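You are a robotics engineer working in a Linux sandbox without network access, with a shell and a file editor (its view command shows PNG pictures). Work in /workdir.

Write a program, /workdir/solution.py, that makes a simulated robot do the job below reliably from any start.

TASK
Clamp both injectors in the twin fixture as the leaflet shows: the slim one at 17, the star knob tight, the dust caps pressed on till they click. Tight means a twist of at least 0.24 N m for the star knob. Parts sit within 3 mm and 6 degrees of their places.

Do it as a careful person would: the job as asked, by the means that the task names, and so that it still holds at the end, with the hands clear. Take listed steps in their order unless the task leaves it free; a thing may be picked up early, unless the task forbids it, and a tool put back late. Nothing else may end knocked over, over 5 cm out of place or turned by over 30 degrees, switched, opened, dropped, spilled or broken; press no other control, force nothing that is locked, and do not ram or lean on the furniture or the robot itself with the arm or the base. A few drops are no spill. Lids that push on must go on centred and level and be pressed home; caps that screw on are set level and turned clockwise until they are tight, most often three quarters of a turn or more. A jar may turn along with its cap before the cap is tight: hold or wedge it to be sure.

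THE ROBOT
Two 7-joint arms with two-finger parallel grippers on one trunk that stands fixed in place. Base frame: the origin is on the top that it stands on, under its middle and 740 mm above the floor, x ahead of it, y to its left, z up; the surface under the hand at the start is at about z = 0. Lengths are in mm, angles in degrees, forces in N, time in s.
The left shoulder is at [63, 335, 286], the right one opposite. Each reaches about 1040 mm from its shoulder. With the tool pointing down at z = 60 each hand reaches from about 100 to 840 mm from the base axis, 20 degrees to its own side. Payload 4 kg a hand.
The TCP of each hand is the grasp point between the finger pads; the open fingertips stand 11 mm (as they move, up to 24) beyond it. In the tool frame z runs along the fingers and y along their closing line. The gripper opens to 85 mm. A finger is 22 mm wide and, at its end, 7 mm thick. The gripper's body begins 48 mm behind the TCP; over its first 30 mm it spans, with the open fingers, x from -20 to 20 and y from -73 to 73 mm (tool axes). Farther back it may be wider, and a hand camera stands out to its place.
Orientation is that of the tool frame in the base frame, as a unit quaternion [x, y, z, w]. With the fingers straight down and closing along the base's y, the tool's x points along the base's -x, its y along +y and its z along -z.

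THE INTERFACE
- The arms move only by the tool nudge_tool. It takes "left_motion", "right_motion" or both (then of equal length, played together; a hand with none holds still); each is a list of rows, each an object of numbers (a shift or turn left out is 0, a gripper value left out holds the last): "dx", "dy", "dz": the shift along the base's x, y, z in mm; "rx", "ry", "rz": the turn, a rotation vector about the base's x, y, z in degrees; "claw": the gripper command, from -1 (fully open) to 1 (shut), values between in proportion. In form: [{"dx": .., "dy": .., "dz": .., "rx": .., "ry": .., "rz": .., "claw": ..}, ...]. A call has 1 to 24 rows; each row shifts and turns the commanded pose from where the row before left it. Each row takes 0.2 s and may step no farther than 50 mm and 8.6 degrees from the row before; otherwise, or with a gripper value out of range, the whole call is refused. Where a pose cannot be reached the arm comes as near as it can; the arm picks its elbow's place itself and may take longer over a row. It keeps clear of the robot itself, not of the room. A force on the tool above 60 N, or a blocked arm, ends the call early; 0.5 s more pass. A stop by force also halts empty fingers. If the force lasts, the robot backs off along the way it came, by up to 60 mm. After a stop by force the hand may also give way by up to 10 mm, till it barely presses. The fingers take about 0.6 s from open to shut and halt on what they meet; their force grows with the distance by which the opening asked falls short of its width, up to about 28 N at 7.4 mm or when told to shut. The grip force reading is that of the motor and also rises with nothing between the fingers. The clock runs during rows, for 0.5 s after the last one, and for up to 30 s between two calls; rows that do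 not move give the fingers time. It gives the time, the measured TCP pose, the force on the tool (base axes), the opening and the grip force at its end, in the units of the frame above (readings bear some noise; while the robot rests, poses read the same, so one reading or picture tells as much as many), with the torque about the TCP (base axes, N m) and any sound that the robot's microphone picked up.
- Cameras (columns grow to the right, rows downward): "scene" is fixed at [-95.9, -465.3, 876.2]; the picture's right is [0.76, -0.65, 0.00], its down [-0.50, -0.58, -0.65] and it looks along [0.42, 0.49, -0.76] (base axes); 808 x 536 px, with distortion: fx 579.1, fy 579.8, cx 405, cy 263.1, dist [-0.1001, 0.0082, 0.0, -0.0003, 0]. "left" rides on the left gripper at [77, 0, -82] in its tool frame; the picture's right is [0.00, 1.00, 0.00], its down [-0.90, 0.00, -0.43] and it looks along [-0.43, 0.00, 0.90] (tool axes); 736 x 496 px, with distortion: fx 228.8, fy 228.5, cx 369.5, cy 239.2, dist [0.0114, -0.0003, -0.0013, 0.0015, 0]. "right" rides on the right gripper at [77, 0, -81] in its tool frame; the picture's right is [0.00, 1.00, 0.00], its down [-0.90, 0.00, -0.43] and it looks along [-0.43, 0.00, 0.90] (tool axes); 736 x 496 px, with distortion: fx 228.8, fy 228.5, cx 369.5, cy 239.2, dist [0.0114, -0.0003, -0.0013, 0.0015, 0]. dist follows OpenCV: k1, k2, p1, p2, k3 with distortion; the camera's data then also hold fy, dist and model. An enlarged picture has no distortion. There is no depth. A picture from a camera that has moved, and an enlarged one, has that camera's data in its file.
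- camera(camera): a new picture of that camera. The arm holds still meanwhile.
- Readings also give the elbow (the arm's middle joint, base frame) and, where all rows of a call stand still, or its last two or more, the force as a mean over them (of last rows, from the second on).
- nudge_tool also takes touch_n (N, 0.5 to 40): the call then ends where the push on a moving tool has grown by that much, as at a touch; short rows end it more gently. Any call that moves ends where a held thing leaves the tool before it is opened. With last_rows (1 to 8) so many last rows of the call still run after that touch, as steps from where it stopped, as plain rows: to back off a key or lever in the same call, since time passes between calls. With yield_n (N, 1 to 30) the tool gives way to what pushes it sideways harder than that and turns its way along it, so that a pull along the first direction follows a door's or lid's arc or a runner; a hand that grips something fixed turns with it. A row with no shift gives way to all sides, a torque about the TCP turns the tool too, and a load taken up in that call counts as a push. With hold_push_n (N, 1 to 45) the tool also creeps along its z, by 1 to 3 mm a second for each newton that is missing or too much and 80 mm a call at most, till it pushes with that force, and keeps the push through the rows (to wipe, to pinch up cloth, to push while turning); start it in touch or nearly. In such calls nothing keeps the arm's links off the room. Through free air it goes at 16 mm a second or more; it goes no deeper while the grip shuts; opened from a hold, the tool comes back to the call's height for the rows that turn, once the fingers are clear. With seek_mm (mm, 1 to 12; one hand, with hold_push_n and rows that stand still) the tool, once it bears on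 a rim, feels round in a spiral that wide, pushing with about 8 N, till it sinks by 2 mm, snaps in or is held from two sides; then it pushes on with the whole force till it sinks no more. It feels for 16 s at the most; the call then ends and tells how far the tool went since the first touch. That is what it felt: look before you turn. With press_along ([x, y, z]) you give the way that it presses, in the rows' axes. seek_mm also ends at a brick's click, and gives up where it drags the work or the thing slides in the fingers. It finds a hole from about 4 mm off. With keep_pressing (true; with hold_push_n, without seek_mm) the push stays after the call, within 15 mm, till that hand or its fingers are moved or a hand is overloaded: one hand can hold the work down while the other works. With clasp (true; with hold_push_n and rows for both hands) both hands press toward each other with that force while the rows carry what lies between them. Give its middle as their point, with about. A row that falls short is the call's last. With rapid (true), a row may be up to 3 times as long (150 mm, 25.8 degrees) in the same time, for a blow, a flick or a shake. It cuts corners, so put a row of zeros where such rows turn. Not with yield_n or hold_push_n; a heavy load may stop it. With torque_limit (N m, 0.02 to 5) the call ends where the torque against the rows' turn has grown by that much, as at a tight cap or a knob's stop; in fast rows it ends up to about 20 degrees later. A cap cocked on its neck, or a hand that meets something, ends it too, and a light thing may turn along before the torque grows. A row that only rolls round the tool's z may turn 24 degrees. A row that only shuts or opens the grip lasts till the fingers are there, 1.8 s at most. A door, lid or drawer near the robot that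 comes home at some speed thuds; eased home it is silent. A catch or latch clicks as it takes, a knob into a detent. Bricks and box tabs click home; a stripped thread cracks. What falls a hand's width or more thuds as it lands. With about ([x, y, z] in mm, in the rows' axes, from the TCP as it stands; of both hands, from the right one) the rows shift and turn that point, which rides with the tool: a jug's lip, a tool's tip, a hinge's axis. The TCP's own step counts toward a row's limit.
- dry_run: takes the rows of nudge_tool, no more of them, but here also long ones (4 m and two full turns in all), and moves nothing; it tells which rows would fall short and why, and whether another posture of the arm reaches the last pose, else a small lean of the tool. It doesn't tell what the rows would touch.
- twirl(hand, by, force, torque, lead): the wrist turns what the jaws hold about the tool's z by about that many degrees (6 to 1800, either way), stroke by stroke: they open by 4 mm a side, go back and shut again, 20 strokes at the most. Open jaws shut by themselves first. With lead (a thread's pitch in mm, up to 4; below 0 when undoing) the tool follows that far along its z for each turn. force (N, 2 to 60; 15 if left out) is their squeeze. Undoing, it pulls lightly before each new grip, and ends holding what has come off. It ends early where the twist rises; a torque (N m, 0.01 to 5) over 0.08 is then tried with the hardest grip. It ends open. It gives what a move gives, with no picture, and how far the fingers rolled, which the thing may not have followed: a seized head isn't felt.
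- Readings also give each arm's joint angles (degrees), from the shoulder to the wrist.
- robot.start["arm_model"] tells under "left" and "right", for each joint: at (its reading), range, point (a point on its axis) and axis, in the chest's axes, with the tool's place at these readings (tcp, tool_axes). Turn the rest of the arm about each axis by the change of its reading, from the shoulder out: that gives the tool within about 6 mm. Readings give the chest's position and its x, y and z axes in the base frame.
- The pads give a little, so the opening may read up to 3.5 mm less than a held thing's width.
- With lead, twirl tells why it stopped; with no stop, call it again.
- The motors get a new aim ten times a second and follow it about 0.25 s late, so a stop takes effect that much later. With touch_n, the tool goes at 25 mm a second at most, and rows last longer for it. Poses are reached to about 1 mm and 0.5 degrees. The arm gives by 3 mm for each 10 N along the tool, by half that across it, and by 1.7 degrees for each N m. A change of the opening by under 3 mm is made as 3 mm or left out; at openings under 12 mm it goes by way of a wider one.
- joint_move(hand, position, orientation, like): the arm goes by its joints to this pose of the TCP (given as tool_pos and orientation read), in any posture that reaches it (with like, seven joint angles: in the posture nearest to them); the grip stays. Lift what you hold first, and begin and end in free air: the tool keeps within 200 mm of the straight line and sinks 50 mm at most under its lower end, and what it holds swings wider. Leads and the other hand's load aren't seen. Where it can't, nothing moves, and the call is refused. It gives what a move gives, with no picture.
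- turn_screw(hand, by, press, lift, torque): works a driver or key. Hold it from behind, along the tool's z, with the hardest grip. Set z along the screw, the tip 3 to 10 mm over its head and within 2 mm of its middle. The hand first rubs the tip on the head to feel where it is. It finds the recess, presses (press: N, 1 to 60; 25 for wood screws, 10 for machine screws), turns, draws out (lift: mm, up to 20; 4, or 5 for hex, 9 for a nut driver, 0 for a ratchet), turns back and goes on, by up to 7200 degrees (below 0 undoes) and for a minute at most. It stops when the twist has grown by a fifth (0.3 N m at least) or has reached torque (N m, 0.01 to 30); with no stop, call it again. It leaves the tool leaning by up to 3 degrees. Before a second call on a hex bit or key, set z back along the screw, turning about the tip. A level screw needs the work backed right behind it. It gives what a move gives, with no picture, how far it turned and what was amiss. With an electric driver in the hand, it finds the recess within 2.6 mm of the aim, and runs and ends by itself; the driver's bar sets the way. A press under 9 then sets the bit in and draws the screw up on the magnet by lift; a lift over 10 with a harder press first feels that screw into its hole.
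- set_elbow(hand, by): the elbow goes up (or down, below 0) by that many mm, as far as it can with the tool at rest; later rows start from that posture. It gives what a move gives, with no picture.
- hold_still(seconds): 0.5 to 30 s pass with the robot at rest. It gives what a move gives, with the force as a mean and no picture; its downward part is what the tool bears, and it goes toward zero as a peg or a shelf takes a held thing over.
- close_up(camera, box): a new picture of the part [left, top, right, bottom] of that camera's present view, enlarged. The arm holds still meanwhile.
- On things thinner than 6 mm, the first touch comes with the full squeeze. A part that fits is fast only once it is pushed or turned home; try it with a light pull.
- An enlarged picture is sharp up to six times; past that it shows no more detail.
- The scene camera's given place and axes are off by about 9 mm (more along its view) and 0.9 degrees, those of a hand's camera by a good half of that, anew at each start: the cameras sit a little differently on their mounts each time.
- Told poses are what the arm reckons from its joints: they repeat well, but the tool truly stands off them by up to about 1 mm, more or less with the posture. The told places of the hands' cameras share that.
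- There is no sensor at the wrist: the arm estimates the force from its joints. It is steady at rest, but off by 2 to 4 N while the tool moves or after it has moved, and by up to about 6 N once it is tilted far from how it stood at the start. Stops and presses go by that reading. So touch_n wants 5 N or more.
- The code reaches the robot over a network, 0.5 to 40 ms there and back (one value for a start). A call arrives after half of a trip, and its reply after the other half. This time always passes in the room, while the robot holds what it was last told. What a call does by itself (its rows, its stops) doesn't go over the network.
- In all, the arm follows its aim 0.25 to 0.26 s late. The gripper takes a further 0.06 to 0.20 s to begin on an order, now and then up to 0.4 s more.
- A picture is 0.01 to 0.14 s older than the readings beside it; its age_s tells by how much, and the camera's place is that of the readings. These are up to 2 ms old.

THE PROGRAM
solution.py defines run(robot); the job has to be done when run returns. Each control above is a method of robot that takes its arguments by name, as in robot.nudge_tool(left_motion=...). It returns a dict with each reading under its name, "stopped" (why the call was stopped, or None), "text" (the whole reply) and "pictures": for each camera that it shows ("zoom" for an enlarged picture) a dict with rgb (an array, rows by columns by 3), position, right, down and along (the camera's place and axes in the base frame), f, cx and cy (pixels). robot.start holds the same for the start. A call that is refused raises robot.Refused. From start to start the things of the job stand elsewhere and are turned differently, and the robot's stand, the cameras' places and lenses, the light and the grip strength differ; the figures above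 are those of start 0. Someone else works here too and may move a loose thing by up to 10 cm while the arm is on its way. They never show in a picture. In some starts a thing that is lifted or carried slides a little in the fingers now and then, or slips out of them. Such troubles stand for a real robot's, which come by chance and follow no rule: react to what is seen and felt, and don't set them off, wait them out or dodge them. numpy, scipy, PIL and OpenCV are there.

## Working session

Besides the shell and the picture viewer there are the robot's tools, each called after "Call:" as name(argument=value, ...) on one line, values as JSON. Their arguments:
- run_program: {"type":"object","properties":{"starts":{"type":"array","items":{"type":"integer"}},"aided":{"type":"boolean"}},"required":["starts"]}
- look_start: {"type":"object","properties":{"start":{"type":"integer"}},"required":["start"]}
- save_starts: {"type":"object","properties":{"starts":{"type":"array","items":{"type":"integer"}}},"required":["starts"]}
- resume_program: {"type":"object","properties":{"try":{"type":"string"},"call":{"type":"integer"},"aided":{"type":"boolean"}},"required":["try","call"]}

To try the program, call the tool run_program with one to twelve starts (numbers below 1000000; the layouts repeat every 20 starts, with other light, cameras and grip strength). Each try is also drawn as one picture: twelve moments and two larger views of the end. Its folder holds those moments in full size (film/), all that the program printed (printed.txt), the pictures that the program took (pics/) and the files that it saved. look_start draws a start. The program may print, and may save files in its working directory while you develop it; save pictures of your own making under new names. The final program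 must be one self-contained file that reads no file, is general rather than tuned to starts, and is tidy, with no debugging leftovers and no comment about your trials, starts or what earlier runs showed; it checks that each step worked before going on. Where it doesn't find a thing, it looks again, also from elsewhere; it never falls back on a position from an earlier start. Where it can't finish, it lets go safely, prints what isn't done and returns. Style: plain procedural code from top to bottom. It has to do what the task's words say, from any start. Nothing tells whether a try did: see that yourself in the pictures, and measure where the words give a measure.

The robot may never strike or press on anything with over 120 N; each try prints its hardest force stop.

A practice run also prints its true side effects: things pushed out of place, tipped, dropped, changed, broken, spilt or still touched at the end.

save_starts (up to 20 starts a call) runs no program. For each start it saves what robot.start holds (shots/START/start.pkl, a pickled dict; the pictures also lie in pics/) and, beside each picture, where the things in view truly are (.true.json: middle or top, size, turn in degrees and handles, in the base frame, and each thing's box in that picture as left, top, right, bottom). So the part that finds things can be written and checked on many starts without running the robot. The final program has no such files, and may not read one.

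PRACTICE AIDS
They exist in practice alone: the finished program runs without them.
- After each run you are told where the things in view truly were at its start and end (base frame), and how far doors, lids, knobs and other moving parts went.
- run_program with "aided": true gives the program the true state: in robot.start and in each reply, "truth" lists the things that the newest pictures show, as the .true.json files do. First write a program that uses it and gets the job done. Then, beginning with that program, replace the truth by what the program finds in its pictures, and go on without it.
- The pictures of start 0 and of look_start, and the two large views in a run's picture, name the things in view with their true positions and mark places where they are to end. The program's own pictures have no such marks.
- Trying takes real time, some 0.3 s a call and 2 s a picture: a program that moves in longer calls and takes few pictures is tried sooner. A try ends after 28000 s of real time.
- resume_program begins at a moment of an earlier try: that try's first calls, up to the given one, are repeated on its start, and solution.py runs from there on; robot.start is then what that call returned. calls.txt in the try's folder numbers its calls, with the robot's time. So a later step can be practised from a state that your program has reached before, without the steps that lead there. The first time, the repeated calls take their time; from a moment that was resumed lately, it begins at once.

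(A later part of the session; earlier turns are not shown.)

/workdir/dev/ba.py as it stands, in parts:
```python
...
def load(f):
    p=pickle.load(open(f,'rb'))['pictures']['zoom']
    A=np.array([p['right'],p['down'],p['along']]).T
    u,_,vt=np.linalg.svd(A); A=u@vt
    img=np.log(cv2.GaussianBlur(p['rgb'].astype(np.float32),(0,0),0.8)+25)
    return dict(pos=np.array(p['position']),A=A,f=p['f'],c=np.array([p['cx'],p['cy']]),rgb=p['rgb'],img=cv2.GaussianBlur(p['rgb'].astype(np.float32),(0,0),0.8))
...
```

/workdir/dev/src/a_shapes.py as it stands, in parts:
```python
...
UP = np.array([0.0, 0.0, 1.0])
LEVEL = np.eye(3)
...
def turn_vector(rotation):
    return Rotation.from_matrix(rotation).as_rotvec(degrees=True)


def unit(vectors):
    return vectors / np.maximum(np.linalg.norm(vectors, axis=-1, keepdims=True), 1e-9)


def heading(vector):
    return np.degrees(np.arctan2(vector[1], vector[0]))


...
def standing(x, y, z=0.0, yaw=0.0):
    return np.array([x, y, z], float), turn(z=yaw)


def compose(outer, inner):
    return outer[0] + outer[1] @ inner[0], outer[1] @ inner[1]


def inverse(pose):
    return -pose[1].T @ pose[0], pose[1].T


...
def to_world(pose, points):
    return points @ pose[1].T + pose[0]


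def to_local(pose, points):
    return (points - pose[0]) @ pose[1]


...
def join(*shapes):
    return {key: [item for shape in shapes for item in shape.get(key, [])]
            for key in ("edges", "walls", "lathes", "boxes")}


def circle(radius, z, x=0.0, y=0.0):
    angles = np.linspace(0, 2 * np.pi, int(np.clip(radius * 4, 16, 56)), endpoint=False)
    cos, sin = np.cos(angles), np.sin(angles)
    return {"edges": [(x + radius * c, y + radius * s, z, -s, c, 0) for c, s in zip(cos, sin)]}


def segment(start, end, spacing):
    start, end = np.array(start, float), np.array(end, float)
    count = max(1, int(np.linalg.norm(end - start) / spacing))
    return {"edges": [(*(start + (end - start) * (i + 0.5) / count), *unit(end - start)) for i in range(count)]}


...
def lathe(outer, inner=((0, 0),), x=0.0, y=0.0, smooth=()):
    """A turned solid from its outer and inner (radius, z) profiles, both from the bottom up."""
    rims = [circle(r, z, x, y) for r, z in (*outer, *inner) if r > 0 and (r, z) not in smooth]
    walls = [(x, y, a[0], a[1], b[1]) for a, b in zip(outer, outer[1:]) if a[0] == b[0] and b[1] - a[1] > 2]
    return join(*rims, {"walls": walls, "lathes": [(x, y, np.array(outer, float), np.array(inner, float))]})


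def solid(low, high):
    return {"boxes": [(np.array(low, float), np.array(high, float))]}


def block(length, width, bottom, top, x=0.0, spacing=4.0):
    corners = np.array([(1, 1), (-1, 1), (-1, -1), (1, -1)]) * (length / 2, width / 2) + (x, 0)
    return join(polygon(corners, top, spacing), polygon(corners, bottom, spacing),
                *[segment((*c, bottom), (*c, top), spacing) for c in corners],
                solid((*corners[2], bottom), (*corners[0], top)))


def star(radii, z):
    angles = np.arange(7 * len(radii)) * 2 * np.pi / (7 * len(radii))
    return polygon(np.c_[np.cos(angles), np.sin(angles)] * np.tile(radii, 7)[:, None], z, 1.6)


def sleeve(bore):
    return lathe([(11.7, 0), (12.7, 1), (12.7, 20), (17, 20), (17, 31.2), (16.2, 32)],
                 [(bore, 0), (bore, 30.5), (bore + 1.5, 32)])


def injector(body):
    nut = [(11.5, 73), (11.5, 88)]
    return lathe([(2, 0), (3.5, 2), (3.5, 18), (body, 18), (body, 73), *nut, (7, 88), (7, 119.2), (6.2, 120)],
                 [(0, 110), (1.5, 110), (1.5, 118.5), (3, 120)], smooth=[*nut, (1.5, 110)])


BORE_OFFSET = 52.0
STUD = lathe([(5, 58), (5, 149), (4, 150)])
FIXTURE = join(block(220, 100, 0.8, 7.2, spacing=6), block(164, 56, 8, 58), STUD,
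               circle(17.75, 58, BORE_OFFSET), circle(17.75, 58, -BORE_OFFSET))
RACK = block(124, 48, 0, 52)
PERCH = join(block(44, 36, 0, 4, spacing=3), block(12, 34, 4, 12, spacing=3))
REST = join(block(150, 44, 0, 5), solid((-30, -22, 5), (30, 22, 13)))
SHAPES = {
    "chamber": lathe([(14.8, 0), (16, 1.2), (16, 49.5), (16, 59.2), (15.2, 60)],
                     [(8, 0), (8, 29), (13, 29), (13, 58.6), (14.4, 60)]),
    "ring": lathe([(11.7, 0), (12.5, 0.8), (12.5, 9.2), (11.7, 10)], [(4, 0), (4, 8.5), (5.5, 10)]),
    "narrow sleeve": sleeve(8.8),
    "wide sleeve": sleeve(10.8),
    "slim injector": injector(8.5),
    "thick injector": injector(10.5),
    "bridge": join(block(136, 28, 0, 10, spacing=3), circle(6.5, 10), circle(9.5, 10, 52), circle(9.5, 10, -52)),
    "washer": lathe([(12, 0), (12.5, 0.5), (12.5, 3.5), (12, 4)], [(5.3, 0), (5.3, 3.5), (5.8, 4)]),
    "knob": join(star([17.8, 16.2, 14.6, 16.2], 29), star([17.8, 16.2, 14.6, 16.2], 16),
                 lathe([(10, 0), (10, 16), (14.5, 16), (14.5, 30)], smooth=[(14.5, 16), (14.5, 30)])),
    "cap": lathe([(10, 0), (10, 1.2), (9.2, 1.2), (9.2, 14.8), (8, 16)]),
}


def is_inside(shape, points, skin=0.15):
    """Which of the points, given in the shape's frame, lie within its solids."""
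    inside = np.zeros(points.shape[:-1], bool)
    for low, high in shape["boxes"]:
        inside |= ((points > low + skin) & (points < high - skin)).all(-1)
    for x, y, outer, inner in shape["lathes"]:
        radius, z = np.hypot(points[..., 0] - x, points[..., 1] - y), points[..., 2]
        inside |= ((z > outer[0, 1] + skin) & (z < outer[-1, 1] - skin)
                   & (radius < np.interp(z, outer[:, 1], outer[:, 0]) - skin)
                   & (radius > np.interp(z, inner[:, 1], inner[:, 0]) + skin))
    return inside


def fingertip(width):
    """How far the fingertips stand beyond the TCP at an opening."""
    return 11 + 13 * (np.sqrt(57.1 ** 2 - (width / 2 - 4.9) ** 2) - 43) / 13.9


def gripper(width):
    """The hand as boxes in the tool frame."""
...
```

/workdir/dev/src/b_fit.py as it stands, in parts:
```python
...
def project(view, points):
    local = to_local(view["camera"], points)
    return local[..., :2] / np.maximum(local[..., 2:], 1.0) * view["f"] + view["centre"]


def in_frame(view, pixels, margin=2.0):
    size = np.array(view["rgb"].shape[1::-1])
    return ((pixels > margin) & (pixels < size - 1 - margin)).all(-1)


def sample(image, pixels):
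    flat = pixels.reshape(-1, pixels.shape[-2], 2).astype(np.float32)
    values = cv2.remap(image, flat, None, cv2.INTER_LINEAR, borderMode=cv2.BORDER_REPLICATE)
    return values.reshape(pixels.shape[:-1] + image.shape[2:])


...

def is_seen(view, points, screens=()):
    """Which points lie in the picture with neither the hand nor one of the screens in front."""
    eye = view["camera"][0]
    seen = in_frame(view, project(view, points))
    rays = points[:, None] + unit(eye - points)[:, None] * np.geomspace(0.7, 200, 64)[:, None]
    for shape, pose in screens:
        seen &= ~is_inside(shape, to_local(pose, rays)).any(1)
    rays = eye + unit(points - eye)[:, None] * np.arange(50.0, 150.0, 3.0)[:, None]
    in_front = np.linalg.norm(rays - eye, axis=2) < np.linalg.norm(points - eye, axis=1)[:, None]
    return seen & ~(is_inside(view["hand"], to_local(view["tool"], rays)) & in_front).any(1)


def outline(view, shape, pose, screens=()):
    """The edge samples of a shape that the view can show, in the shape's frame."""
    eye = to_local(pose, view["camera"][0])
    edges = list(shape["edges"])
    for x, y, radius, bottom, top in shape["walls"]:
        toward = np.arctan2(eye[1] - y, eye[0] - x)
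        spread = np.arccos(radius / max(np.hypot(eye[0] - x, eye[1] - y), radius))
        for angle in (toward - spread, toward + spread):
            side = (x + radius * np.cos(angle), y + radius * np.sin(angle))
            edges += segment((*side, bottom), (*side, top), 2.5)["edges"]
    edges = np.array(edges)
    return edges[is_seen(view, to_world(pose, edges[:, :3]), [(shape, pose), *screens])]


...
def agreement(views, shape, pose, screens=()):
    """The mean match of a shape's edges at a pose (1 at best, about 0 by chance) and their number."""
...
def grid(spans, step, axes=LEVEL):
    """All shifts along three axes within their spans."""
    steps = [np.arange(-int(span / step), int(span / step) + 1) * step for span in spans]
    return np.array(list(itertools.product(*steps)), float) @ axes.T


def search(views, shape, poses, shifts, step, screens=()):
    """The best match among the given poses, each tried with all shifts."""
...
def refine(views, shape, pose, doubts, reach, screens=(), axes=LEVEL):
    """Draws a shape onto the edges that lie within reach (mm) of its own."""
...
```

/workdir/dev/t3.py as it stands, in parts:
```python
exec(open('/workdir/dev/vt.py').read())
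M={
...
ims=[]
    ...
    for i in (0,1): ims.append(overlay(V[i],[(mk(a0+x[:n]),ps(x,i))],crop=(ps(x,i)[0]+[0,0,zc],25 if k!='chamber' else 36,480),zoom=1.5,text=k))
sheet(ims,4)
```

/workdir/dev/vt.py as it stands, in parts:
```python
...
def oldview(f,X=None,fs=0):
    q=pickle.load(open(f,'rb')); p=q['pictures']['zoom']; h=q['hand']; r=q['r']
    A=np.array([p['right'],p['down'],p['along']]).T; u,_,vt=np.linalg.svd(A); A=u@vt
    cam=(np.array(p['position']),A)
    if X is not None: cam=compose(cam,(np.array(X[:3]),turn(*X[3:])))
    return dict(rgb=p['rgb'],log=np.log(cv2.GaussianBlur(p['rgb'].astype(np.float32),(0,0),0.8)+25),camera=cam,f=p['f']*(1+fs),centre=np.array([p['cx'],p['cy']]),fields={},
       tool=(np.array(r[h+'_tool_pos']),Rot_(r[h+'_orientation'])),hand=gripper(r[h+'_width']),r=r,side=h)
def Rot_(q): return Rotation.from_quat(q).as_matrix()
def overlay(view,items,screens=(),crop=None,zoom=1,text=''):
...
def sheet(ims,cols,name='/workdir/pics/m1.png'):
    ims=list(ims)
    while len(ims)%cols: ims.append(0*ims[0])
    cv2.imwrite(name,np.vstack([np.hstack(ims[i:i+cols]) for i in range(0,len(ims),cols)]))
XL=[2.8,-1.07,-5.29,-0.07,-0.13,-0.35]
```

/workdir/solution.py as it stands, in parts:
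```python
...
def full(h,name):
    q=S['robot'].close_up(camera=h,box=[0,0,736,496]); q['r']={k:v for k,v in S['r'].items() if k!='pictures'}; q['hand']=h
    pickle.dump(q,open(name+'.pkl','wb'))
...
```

View /workdir/pics/m1.png

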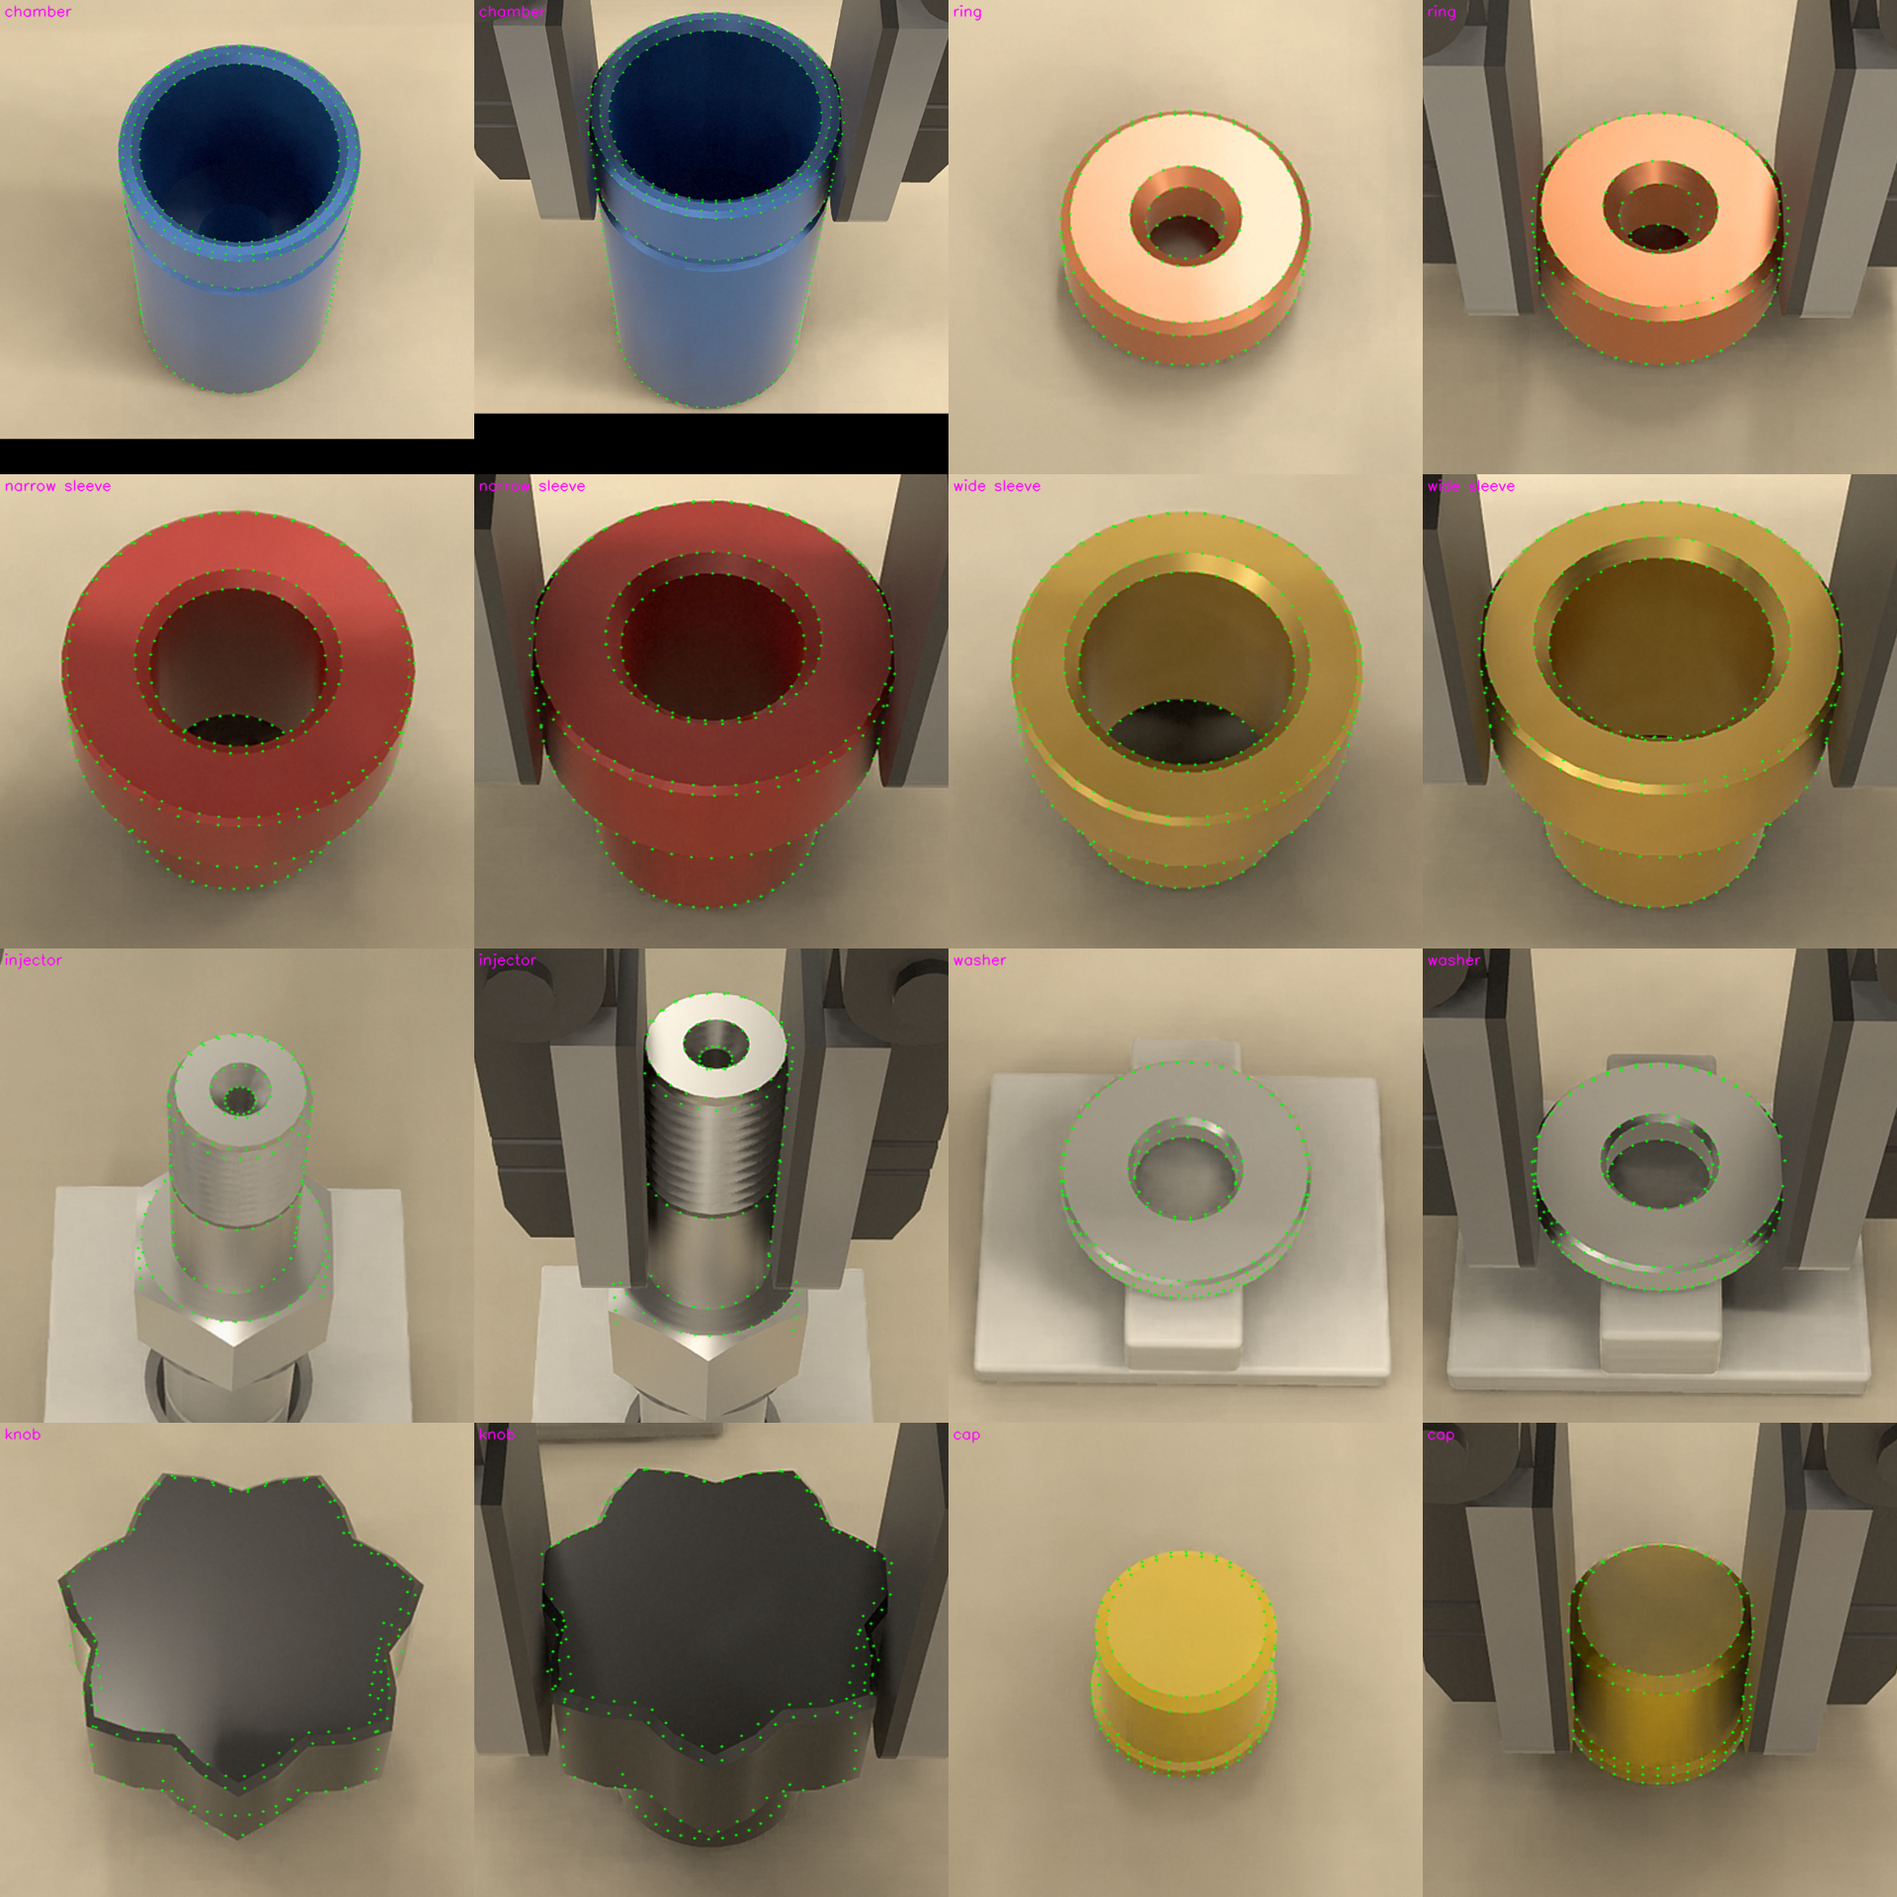

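```bash
cd /workdir && python3 - <<'E'
import re
s=open('dev/src/a_shapes.py').read()
a=s.index('def sleeve('); b=s.index('def is_inside')
s=s[:a]+'''def sleeve(bore):
    return lathe([(12, 0), (13, 1), (13, 20), (17.5, 20), (17.5, 31.3), (16.9, 32)],
                 [(bore, 0), (bore, 30.5), (bore + 1.45, 32)])


def injector(body):
    nut = [(11.5, 68), (11.5, 86)]
    return lathe([(1.5, 0), (3.5, 2.5), (3.5, 16), (body, 16), (body, 44), (body, 68), *nut, (10.4, 87.2), (6.9, 87.2),
                  (6.9, 103.5), (6.9, 119.2), (6.2, 120)],
                 [(0, 110), (1.5, 110), (1.5, 118.2), (2.9, 120)], smooth=[*nut, (1.5, 110)])


BORE_OFFSET = 52.0
STUD = lathe([(5, 58), (5, 149), (4, 150)])
FIXTURE = join(block(220, 100, 0.8, 7.2, spacing=6), block(164, 56, 8, 58), STUD,
               circle(17.75, 58, BORE_OFFSET), circle(17.75, 58, -BORE_OFFSET))
RACK = block(124, 48, 0, 52)
PERCH = join(block(44, 36, 0, 4, spacing=3), block(12, 34, 4, 12, spacing=3))
REST = join(block(150, 44, 0, 5), solid((-30, -22, 5), (30, 22, 13)))
LOBES = np.array([19.9, 17.2, 15.0, 17.2])
SHAPES = {
    "chamber": lathe([(15, 0), (16, 1), (16, 49.7), (16, 59.3), (15.4, 60)],
                     [(13.2, 0), (13.2, 59), (14.2, 60)], smooth=[(13.2, 0)]),
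    "ring": lathe([(11.9, 0), (12.9, 1), (12.9, 9), (11.9, 10)], [(5.7, 0), (4.15, 1.5), (4.15, 8.5), (5.7, 10)]),
    "narrow sleeve": sleeve(8.8),
    "wide sleeve": sleeve(10.8),
    "slim injector": injector(8.5),
    "thick injector": injector(10.5),
    "bridge": join(block(136, 28, 0, 10, spacing=3), circle(6.5, 10), circle(9.5, 10, 52), circle(9.5, 10, -52)),
    "washer": lathe([(12.9, 0), (12.9, 3.5), (12.4, 4)], [(5.4, 0.5), (5.4, 3.4), (6, 4)]),
    "knob": join(star(LOBES, 16), star(LOBES, 29), star(LOBES - 1, 30),
                 lathe([(11, 0), (11, 16), (15, 16), (15, 30)], smooth=[(11, 16), (15, 16), (15, 30)])),
    "cap": lathe([(10.1, 0), (10.1, 1.5), (9.2, 1.5), (9.2, 14.7), (8.1, 16)]),
}


'''+s[b:]
open('dev/src/a_shapes.py','w').write(s)
s=open('dev/t3.py').read()
a=s.index("M={"); b=s.index("ims=[]")
s=s[:a]+"""M={'knob':(lambda a:join(star(a[[0,1,2,1]],a[3]),star(a[[0,1,2,1]]-a[6],30),star(a[[0,1,2,1]],a[4]),lathe([(a[5],0),(a[5],16),(15,16),(15,30)],smooth=[(15,16),(15,30),(a[5],16)])),[20,17.2,14.8,29,16,11,1],['010_start0/l_knob'],0,20)}
"""+s[b:].replace("sheet(ims,4)","""
for f,k,z in (('009_start0/h_slim_over','slim injector',0),('009_start0/i_thick_over','thick injector',0)):
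    v=oldview(f'runs/{f}.pkl',XL,-.003); p=v['tool'][0]-[0,0,fingertip(13.7)+95+1]
    pose=search([v],SHAPES[k],[(p,LEVEL)],grid((2,2,3),.5),.5); pose=refine([v],SHAPES[k],pose,(2,2,2,2,2,0),.8)
    print(pose[0]-p,turn_vector(pose[1]),agreement([v],SHAPES[k],pose)); ims.append(overlay(v,[(SHAPES[k],pose)],crop=(pose[0]+[0,0,80],48,480),zoom=1.5))
for f,k,z in (('009_start0/h_slim_side','slim injector',0),('009_start0/i_thick_side','thick injector',0)):
    v=oldview(f'runs/{f}.pkl'); v['hand']=join(); p=np.array(v['r']['left_tool_pos'])-[0,0,fingertip(13.7)+95+1]
    A=v['camera'][1]; sh=grid((10,0,10),.7); sh=np.outer(sh[:,0],A[:,0])+np.outer(sh[:,2],UP)
    pose=search([v],SHAPES[k],[(p,LEVEL)],sh,.7); pose=refine([v],SHAPES[k],pose,(4,4,4,2,2,0),.8)
    print(pose[0]-p,turn_vector(pose[1]),agreement([v],SHAPES[k],pose)); ims.append(overlay(v,[(SHAPES[k],pose)],crop=(pose[0]+[0,0,48],52,480),zoom=2))
sheet(ims,3)""")
open('dev/t3b.py','w').write(s)
E
python3 dev/t3b.py
```

```text
knob [19.33, 17.19, 15.39, 28.99, 16.23, 10.97, 0.86] dz -0.32 [[-1.16, 0.99], [-0.26, 1.26]] [np.float64(0.75), np.float64(0.65)]
[ 0.61 -0.15 -0.1 ] [ 0.14 -0.78  0.  ] (np.float64(0.7554596838930004), 214)
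[-0.86 -1.07  0.1 ] [-0.12 -0.32  0.  ] (np.float64(0.7647789148959322), 215)
[ 6.42  1.22 -0.11] [ 0.49 -0.07  0.  ] (np.float64(0.2376999370217263), 229)
[ 4.91 -0.19  0.77] [0.24 0.02 0.  ] (np.float64(0.2549756592976333), 240)
```

View /workdir/pics/m1.png

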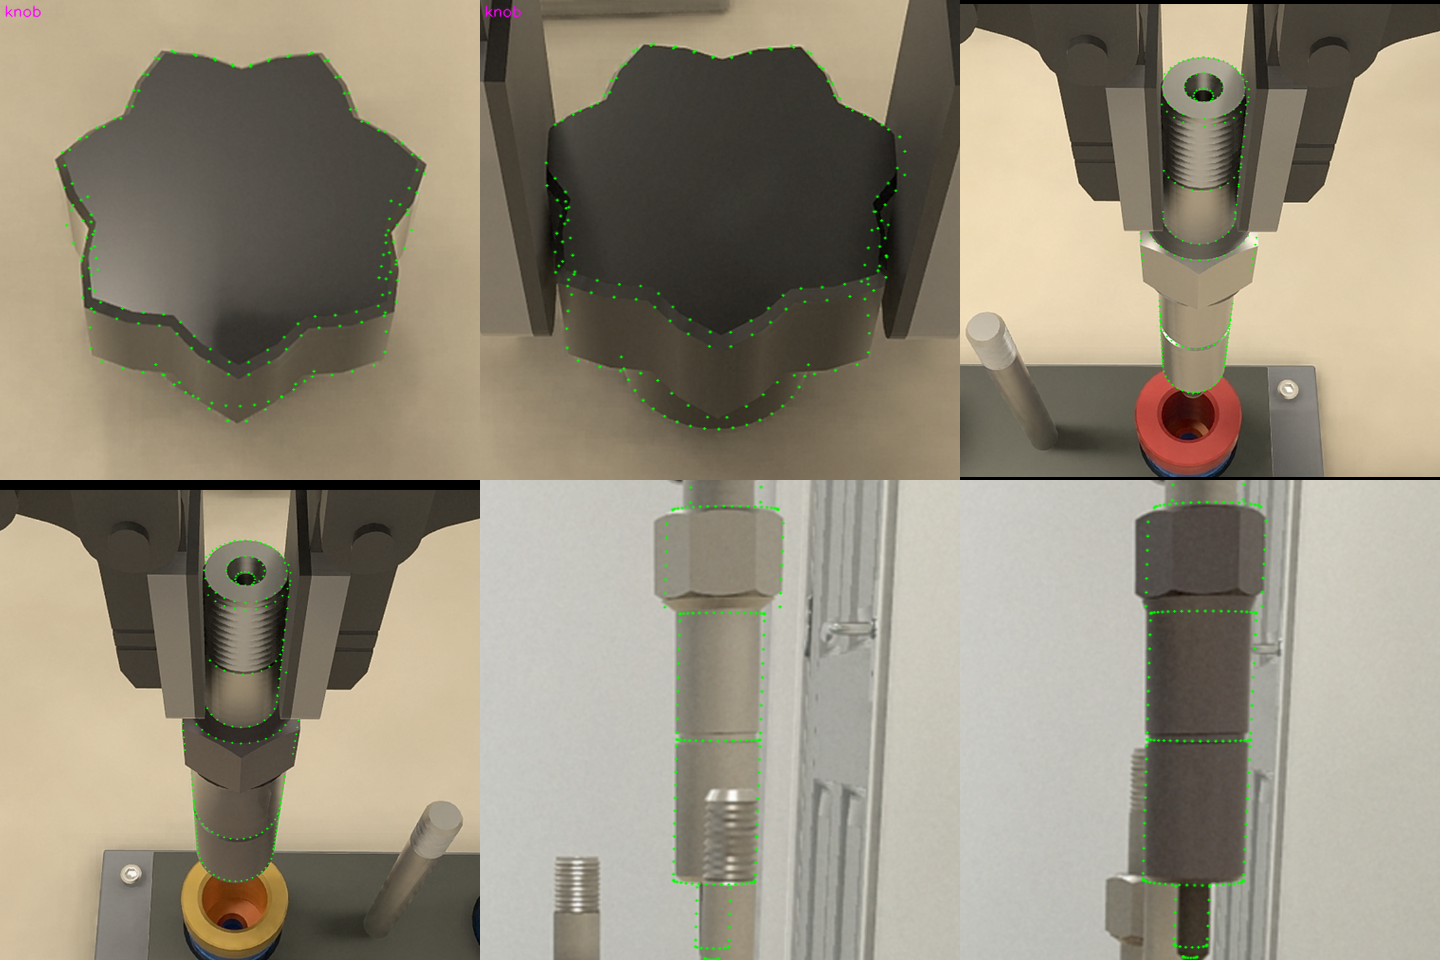

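```bash
cd /workdir && sed -i 's/LOBES = np.array(\[19.9, 17.2, 15.0, 17.2\])/LOBES = np.array([19.5, 17.15, 15.3, 17.15])/; s/star(LOBES - 1, 30)/star(LOBES - 0.9, 30)/' dev/src/a_shapes.py && cat >> dev/vt.py <<'E'
NAME={'spray chamber':'chamber','nozzle seat ring':'ring','narrow clamping sleeve':'narrow sleeve','wide clamping sleeve':'wide sleeve','slim injector':'slim injector','thick injector':'thick injector','clamp bridge':'bridge','clamp washer':'washer','inlet dust cap':'cap','star knob':'knob'}
def truth(n):
    import json
    out=[]
    for f in glob.glob(f'/workdir/shots/{n%20}/pics/*.true.json'):
        for t in json.load(open(f))['things']:
            if not any(o['name']==t['name'] and o['centre']==t['centre'] for o in out): out.append(t)
    return out
def sviews(n):
    d=glob.glob(f'/workdir/runs/01[23]_start{n}')[0]
    return [oldview(f'{d}/s{k}.pkl') for k in range(7)]
E
cat > dev/t4.py <<'E'
exec(open('/workdir/dev/vt.py').read())
data={}
for n in range(20,40):
    T=truth(n)
    for v in sviews(n):
        g=grid((180,500,0),20)+[300,50,0]; g=g[is_seen(v,g)]
        L=np.log(cv2.GaussianBlur(v['rgb'].astype(np.float32),(0,0),.7)+8)
        tab=np.median(sample(L,project(v,g)[None])[0],0); L=L-tab
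        data.setdefault('tablecol',[]).append(tab[None])
        data.setdefault('table',[]).append(sample(L,project(v,g[(g[:,0]<420)])[None])[0])
        for t in T:
            k=NAME.get(t['name'])
            if t['name']=='injector rack': k='rack'
            if not k: continue
            S=RACK if k=='rack' else SHAPES[k]
            p=np.r_[t['centre'][:2],t['foot_top_z'][0]]; h=t['size'][2]
            if not is_seen(v,p+grid((1,1,0),1)*18+[0,0,h/2]).all() or np.linalg.norm(p-v['camera'][0])>600: continue
            pose=search([v],S,[standing(*p,t['yaw'])],grid((12,12,0),2),2)
            q=np.random.uniform(-1,1,(80,3))*np.array(t['size'])/2*[.6,.6,.8]+[0,0,h/2]
            data.setdefault(k,[]).append(sample(L,project(v,to_world(pose,q))[None])[0])
pickle.dump(data,open('dev/col.pkl','wb'))
im=np.full((1000,1500,3),255,np.uint8)
cols={'chamber':(255,0,0),'ring':(0,128,255),'narrow sleeve':(0,0,255),'wide sleeve':(0,140,140),'bridge':(0,200,0),'cap':(0,230,255),'knob':(0,0,0),'washer':(255,0,255),'rack':(255,200,0),'table':(128,128,128)}
for k,c in cols.items():
    d=np.concatenate(data[k]); a=d[:,0]-d[:,1]; b=d[:,2]-d[:,1]
    print(k,len(d),'a',np.percentile(a,[5,25,50,75,95]),'b',np.percentile(b,[5,25,50,75,95]),'l',np.percentile(d.max(1),[5,25,50,75,95]))
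    for x,y in np.c_[a,b][np.random.permutation(len(a))[:2500]]: cv2.circle(im,(int(600+x*500),int(400-y*350)),1,c,-1)
for x in np.arange(-1,2,.25): cv2.putText(im,str(x),(int(600+x*500),990),0,.5,(0,0,0))
for y in np.arange(-1.5,1.1,.25): cv2.putText(im,str(y),(5,int(400-y*350)),0,.5,(0,0,0))
cv2.imwrite('pics/m1.png',im); t=np.concatenate(data['tablecol']); print(np.percentile(np.exp(t),[0,50,100],axis=0), np.percentile(t[:,2]-t[:,1],[0,50,100]),np.percentile(t[:,0]-t[:,1],[0,50,100]))
E
time python3 dev/t4.py
```

```text
chamber 9760 a [-0.81 -0.54 -0.47 -0.39 -0.29] b [0.47 0.56 0.59 0.65 0.95] l [-1.27 -0.69 -0.43 -0.31 -0.13]
ring 10240 a [0.23 0.41 0.45 0.49 0.63] b [-0.46 -0.29 -0.25 -0.22 -0.13] l [-0.76 -0.4  -0.19 -0.06  0.14]
narrow sleeve 4400 a [0.34 0.78 0.88 0.98 1.3 ] b [-0.08 -0.03  0.03  0.06  0.09] l [-1.35 -0.81 -0.43 -0.19 -0.01]
wide sleeve 4960 a [0.01 0.15 0.19 0.23 0.29] b [-0.95 -0.74 -0.6  -0.47 -0.06] l [-0.87 -0.69 -0.36 -0.16  0.09]
bridge 5280 a [-0.06 -0.    0.1   0.11  0.12] b [-0.7  -0.64 -0.58 -0.4  -0.16] l [-0.53 -0.06  0.09  0.22  0.29]
cap 9680 a [-0.03  0.03  0.07  0.1   0.18] b [-1.22 -0.93 -0.8  -0.68 -0.51] l [-0.33 -0.    0.15  0.2   0.25]
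knob 5520 a [-0.06 -0.05 -0.02  0.    0.02] b [-0.04 -0.    0.06  0.12  0.14] l [-1.36 -1.16 -1.01 -0.73 -0.28]
washer 5440 a [-0.06 -0.05 -0.05 -0.04 -0.04] b [0.09 0.1  0.1  0.12 0.15] l [-0.22 -0.08  0.04  0.22  0.42]
rack 3920 a [-0.05 -0.04 -0.04 -0.03  0.01] b [0.04 0.08 0.09 0.09 0.12] l [-1.   -0.37  0.01  0.15  0.24]
table 75628 a [-0.08 -0.01 -0.    0.    0.01] b [-0.01 -0.    0.    0.01  0.09] l [-0.75 -0.06  0.01  0.07  0.14]
[[163.95 161.65 135.42]
 [208.23 195.73 168.29]
 [262.32 260.05 229.08]] [-0.21 -0.16 -0.1 ] [-0.01  0.06  0.14]
real	0m10.024s
user	0m9.879s
sys	0m0.260s
```

View /workdir/pics/m1.png

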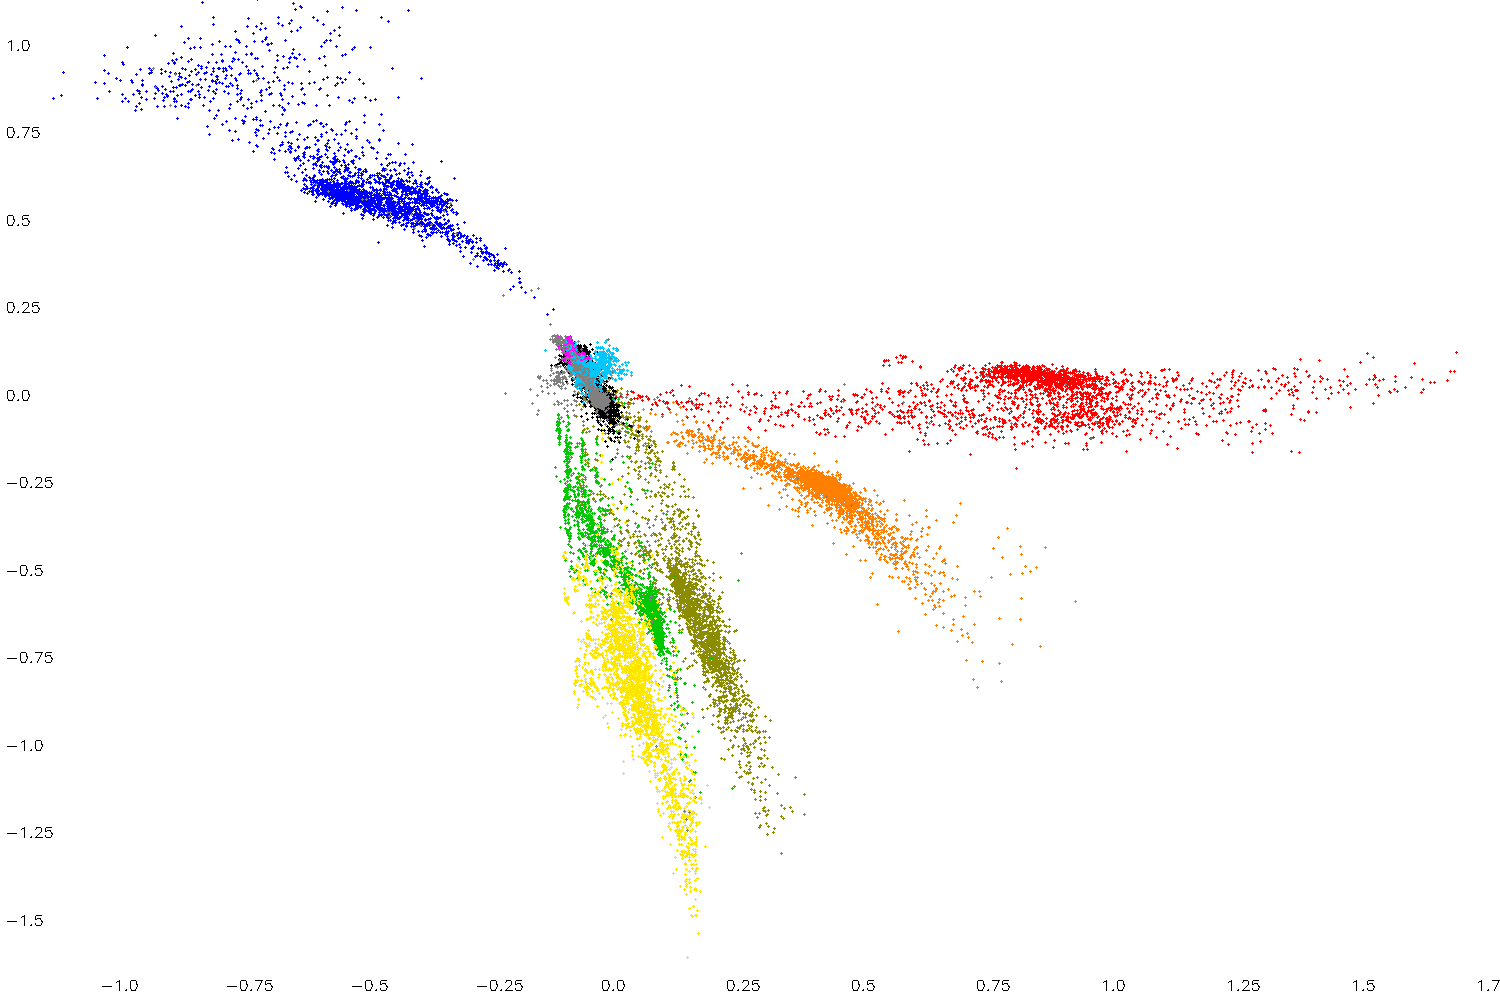

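```bash
cd /workdir && python3 - <<'E'
s=open('dev/src/b_fit.py').read()
a=s.index('def is_seen'); b=s.index('def outline')
s=s[:a]+'''def hand_depth(view, tool, width):
    """For every fourth pixel, how far from the camera the hand's own parts block the view."""
    rows, columns = np.mgrid[0:view["rgb"].shape[0] + 4:4, 0:view["rgb"].shape[1] + 4:4]
    eye, axes = compose(inverse(tool), view["camera"])
    rays = unit(np.dstack([columns - view["centre"][0], rows - view["centre"][1], 0 * rows + view["f"]])) @ axes.T
    depth = np.full(rows.shape, np.inf)
    for low, high in gripper(width)["boxes"]:
        bounds = np.array([low - eye, high - eye])[:, None, None] / (rays + 1e-12)
        enter, leave = bounds.min(0).max(-1), bounds.max(0).min(-1)
        depth = np.where((enter > 0) & (enter < leave), np.minimum(depth, enter), depth)
    return depth


def is_seen(view, points, screens=()):
    """Which points lie in the picture with neither the hand nor one of the screens in front."""
    eye, pixels = view["camera"][0], project(view, points)
    cells = np.clip(np.round(pixels / 4), 0, np.array(view["depth"].shape[::-1]) - 1).astype(int)
    seen = in_frame(view, pixels) & (np.linalg.norm(points - eye, axis=-1) < view["depth"][cells[..., 1], cells[..., 0]])
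    for shape, pose in screens:
        rays = points[:, None] + unit(eye - points)[:, None] * np.geomspace(0.7, 200, 64)[:, None]
        seen &= ~is_inside(shape, to_local(pose, rays)).any(1)
    return seen


'''+s[b:]
open('dev/src/b_fit.py','w').write(s)
s=open('dev/src/a_shapes.py').read()
s=s.replace('''def segment(''','''def segment(''').replace('''LOBES =''','''LEAFLET = join(segment((-210, 0, 1), (210, 0, 1), 6), segment((-210, 0, 6), (-210, 148, 263), 6),
               segment((210, 0, 6), (210, 148, 263), 6),
               *[solid((-210, z * 0.577, z), (210, 193, z + 15)) for z in range(0, 265, 15)])
LOBES =''')
s=s.replace('''def circle(''','''def placed(shape, x, z):
    """A shape moved along x and z within its frame."""
    return {"edges": [(e[0] + x, e[1], e[2] + z, *e[3:]) for e in shape["edges"]],
            "walls": [(w[0] + x, w[1], w[2], w[3] + z, w[4] + z) for w in shape["walls"]],
            "lathes": [(l[0] + x, l[1], l[2] + (0, z), l[3] + (0, z)) for l in shape["lathes"]],
            "boxes": [(low + (x, 0, z), high + (x, 0, z)) for low, high in shape["boxes"]]}


def circle(''')
open('dev/src/a_shapes.py','w').write(s)
s=open('dev/vt.py').read()
s=s.replace("    return dict(rgb=p['rgb']","    v=dict(rgb=p['rgb']").replace("hand=gripper(r[h+'_width']),r=r,side=h)","r=r,side=h)\n    v['depth']=hand_depth(v,v['tool'],r[h+'_width']); return v")
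open('dev/vt.py','w').write(s)
E
cat > dev/src/c_find.py <<'E'
# ---------------------------------------------------------------- finding things on the table

CELL = 3.0
TABLE = np.dstack(np.meshgrid(np.arange(-90, 660, CELL), np.arange(-660, 750, CELL), [0.0], indexing="ij")).reshape(
    250, 470, 3)


def table_colour(view):
    """The mean log colour of the bare table in a wide view."""
    spots = grid((170, 480, 0), 15) + (290, 60, 0)
    spots = spots[is_seen(view, spots)]
    return np.median(sample(np.log(view["rgb"].astype(np.float32) + 8), project(view, spots)), 0)


def colour_mask(view, colour):
    """The pixels of a colour, judged against the table's."""
    if colour not in view["fields"]:
        level = np.log(cv2.GaussianBlur(view["rgb"].astype(np.float32), (0, 0), 0.7) + 8) - view["table"]
        red, blue, light = level[..., 0] - level[..., 1], level[..., 2] - level[..., 1], level.max(2)
        hue, vivid = np.degrees(np.arctan2(blue, red)), np.hypot(red, blue)
        bare = (vivid < 0.055) & (light > -0.65)
        view["fields"].update({name: mask.astype(np.float32) for name, mask in {
            "blue": (vivid > 0.35) & (hue > 100) & (hue < 160),
            "red": (vivid > 0.35) & (hue > -14) & (hue < 25),
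            "copper": (vivid > 0.17) & (hue > -50) & (hue < -15),
            "yellow": (vivid > 0.22) & (hue > -112) & (hue < -55),
            "black": (vivid < 0.3) & (light < -0.55),
            "grey": (vivid < 0.25) & (blue > 0.05) & (light > -0.7),
            "covered": ~bare}.items()})
    return view["fields"][colour]


def colour_map(views, colour, z):
    """For each cell of the table, the share of the views that show a colour at a height over it."""
    total, weight = np.zeros(TABLE.shape[:2]), np.full(TABLE.shape[:2], 1e-3)
    points = TABLE + z * UP
    for view in views:
        steepness = unit(view["camera"][0] - points)[..., 2]
        trust = is_seen(view, points) * (steepness > 0.55) * steepness ** 3
        total += trust * sample(colour_mask(view, colour), project(view, points))
        weight += trust
    return (total / weight).astype(np.float32)


def patches(share, length, width, allowed, count):
    """The best places for a patch of a given size in a colour map, as (score, x, y, yaw)."""
    reach = int(length / 2 / CELL) + 6
    x, y = np.mgrid[-reach:reach + 1, -reach:reach + 1] * CELL
    yaws = np.arange(0, 180, np.clip(1200 / length, 3, 30)) if length > width else [0.0]
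    scores = []
    for yaw in np.radians(yaws):
        along, across = x * np.cos(yaw) + y * np.sin(yaw), y * np.cos(yaw) - x * np.sin(yaw)
        beyond = np.hypot(np.maximum(abs(along) - (length - width) / 2, 0), across) - width / 2
        body, margin = beyond <= 0, (beyond > 4) & (beyond < 14)
        scores.append(cv2.filter2D(share, -1, body / body.sum() - margin / margin.sum()))
    best, found = np.max(scores, 0) * allowed, []
    while len(found) < count and best.max() > 0.15:
        cell = np.unravel_index(best.argmax(), best.shape)
        found.append((best[cell], *TABLE[cell][:2], yaws[np.argmax([score[cell] for score in scores])]))
        best[np.linalg.norm(TABLE - TABLE[cell], axis=2) < max(width, length / 2)] = 0
    return found


def best_views(views, point, count=3):
    """The nearest views that show a point and its surroundings."""
    around = point + grid((15, 15, 0), 15)
    showing = [view for view in views if is_seen(view, around).mean() > 0.7]
    return sorted(showing, key=lambda view: np.linalg.norm(view["camera"][0] - point))[:count]


def candidates(views, shape, look, allowed, count, yaws=(0,), z=0.0):
    """Places where a standing shape may be, best first, as (score, pose)."""
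    colour, height, length, width = look
    found = []
    for score, x, y, yaw in patches(colour_map(views, colour, height), length, width, allowed, count):
        near = best_views(views, np.array([x, y, height]))
        if near:
            span = 6 + length / 12
            pose = search(near, shape, [standing(x, y, z, yaw + extra) for extra in yaws], grid((span, span, 0), 2.5), 2.5)
            pose = refine(near, shape, pose, (3, 3, 0, 0, 0, 3 if len(yaws) > 1 else 0), 3)
            found.append((score + agreement(near, shape, pose)[0], pose))
    return sorted(found, key=lambda entry: -entry[0])


def away_from(pose, length, width):
    """The table's cells outside a rectangle."""
    local = abs(to_local(pose, TABLE))
    return (local[..., 0] > length / 2) | (local[..., 1] > width / 2)


E
cat > dev/t5.py <<'E'
exec(open('/workdir/dev/vt.py').read())
FX={}
for n in range(20,40):
    V=sviews(n); t0=time.time()
    for v in V: v['table']=table_colour(v)
    ok=TABLE[...,0]>130
    c=candidates(V[:1],FIXTURE,('black',25,200,85),ok,3,(-4,-2,0,2,4))
    fx=c[0][1]; FX[n]=fx
    ok=(TABLE[...,0]>fx[0][0]+80)&(abs(TABLE[...,1]-fx[0][1])<300)
    pa=patches(colour_map(V,'covered',0),420,30,ok,2)
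    L=[t for t in truth(n) if 'leaflet' in t['name']]
    s,x,y,yaw=pa[0]
    near=[V[0],V[2],V[6]]
    pose=search(near,LEAFLET,[standing(x-15,y,0,yaw-180+e) for e in (-3,-1.5,0,1.5,3)],grid((12,60,0),3),3)
    pose=refine(near,LEAFLET,pose,(5,10,0,0,0,2),4)
    print(n,[round(k[0],2) for k in c],fx[0][:2].round(0),heading(fx[1][:,0]).round(1),'leaf',np.round(pa[0],1),to_world(pose,np.array([0,96.5,0]))[:2].round(0),heading(pose[1][:,0]).round(1),round(agreement(near,LEAFLET,pose)[0],2),L and (L[0]['centre'][:2],L[0]['yaw']),round(time.time()-t0,1))
pickle.dump(FX,open('dev/fx.pkl','wb'))
E
python3 dev/t5.py | sed 's/np.float64//g;s/np.float32//g'
```

```text
20 [(1.59), (0.52), (0.52)] [343.  56.] 89.7 leaf [  0.5 597.   30.   90. ] [690.  59.] -88.8 0.17 ([624.0, 45.0], -89.0) 1.3
21 [(1.61), (0.56), (0.47)] [336. 148.] 89.9 leaf [  0.5 549.  156.   90. ] [628. 151.] -88.5 0.72 ([628.0, 153.0], -90.0) 1.2
22 [(1.68), (0.49), (0.46)] [286.  94.] 89.3 leaf [  0.5 501.   99.   90. ] [580.  95.] -90.2 0.86 ([579.0, 95.0], -90.0) 1.2
23 [(1.64), (0.51), (0.45)] [331. -13.] 89.8 leaf [  0.5 591.   60.   90. ] [660.  27.] -86.8 0.32 ([600.0, 79.0], -82.0) 1.1
24 [(1.59), (0.55), (0.47)] [341. 198.] 90.3 leaf [  0.5 540.  225.   93. ] [621. 237.] -87.1 0.74 ([607.0, 229.0], -88.0) 1.2
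25 [(1.61), (0.5), (0.45)] [337.   1.] 88.3 leaf [  0.5 597.    0.   90. ] [690. -22.] -92.0 0.5 ([618.0, -12.0], -92.0) 1.1
26 [(1.61), (0.51), (0.38)] [333. 146.] 90.6 leaf [  0.4 597.   90.   90. ] [691. 132.] -92.8 0.32 ([629.0, 145.0], -90.0) 1.1
27 [(1.6), (0.54), (0.39)] [338.  98.] 89.4 leaf [  0.5 543.   81.   90. ] [623.  81.] -91.5 0.78 ([622.0, 77.0], -91.0) 1.1
28 [(1.64), (0.52), (0.44)] [289.  50.] 89.8 leaf [  0.5 498.   48.   90. ] [579.  49.] -90.0 0.76 ([579.0, 45.0], -90.0) 1.1
29 [(1.69), (0.53), (0.44)] [295. -56.] 88.9 leaf [   0.5  597.  -105.    90. ] [ 667. -157.] -86.8 0.11 ([562.0, -104.0], -90.0) 1.1
30 [(1.61), (0.47), (0.45)] [334. -14.] 89.6 leaf [  0.5 594.   12.   90. ] [664. -44.] -88.3 0.18 ([572.0, 41.0], -89.0) 1.1
31 [(1.66), (0.54), (0.45)] [336. 197.] 90.0 leaf [  0.4 549.  189.   90. ] [631. 198.] -90.1 0.85 [] 1.1
32 [(1.58), (0.49), (0.44)] [338.  -7.] 89.5 leaf [  0.4 594.   60.   90. ] [664.  19.] -88.8 0.37 ([591.0, 73.0], -82.0) 1.1
33 [(1.63), (0.56), (0.38)] [340. 145.] 89.5 leaf [  0.5 543.  165.   87. ] [622. 158.] -93.3 0.86 [] 1.1
34 [(1.63), (0.54), (0.54)] [339.  51.] 89.8 leaf [  0.5 552.   51.   90. ] [633.  55.] -90.1 0.74 ([629.0, 45.0], -90.0) 1.1
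35 [(1.7), (0.52), (0.4)] [242.  99.] 89.5 leaf [  0.5 444.  159.   93. ] [532. 165.] -88.9 0.57 ([520.0, 167.0], -88.0) 1.2
36 [(1.72), (0.47), (0.39)] [234.  96.] 89.8 leaf [  0.6 657.  396.   90. ] [726. 331.] -93.0 0.0 ([528.0, 126.0], -91.0) 1.0
37 [(1.64), (0.59), (0.33)] [335. 105.] 89.3 leaf [  0.5 549.  102.   90. ] [630.  97.] -90.6 0.6 [] 1.1
38 [(1.52), (0.47), (0.37)] [338.  43.] 89.0 leaf [  0.5 510.  123.   90. ] [592. 133.] -90.1 0.79 ([593.0, 129.0], -90.0) 1.1
39 [(1.52), (0.51)] [335. 105.] 89.0 leaf [  0.5 543.  138.   90. ] [628. 137.] -90.2 0.74 ([628.0, 132.0], -90.0) 1.0
```

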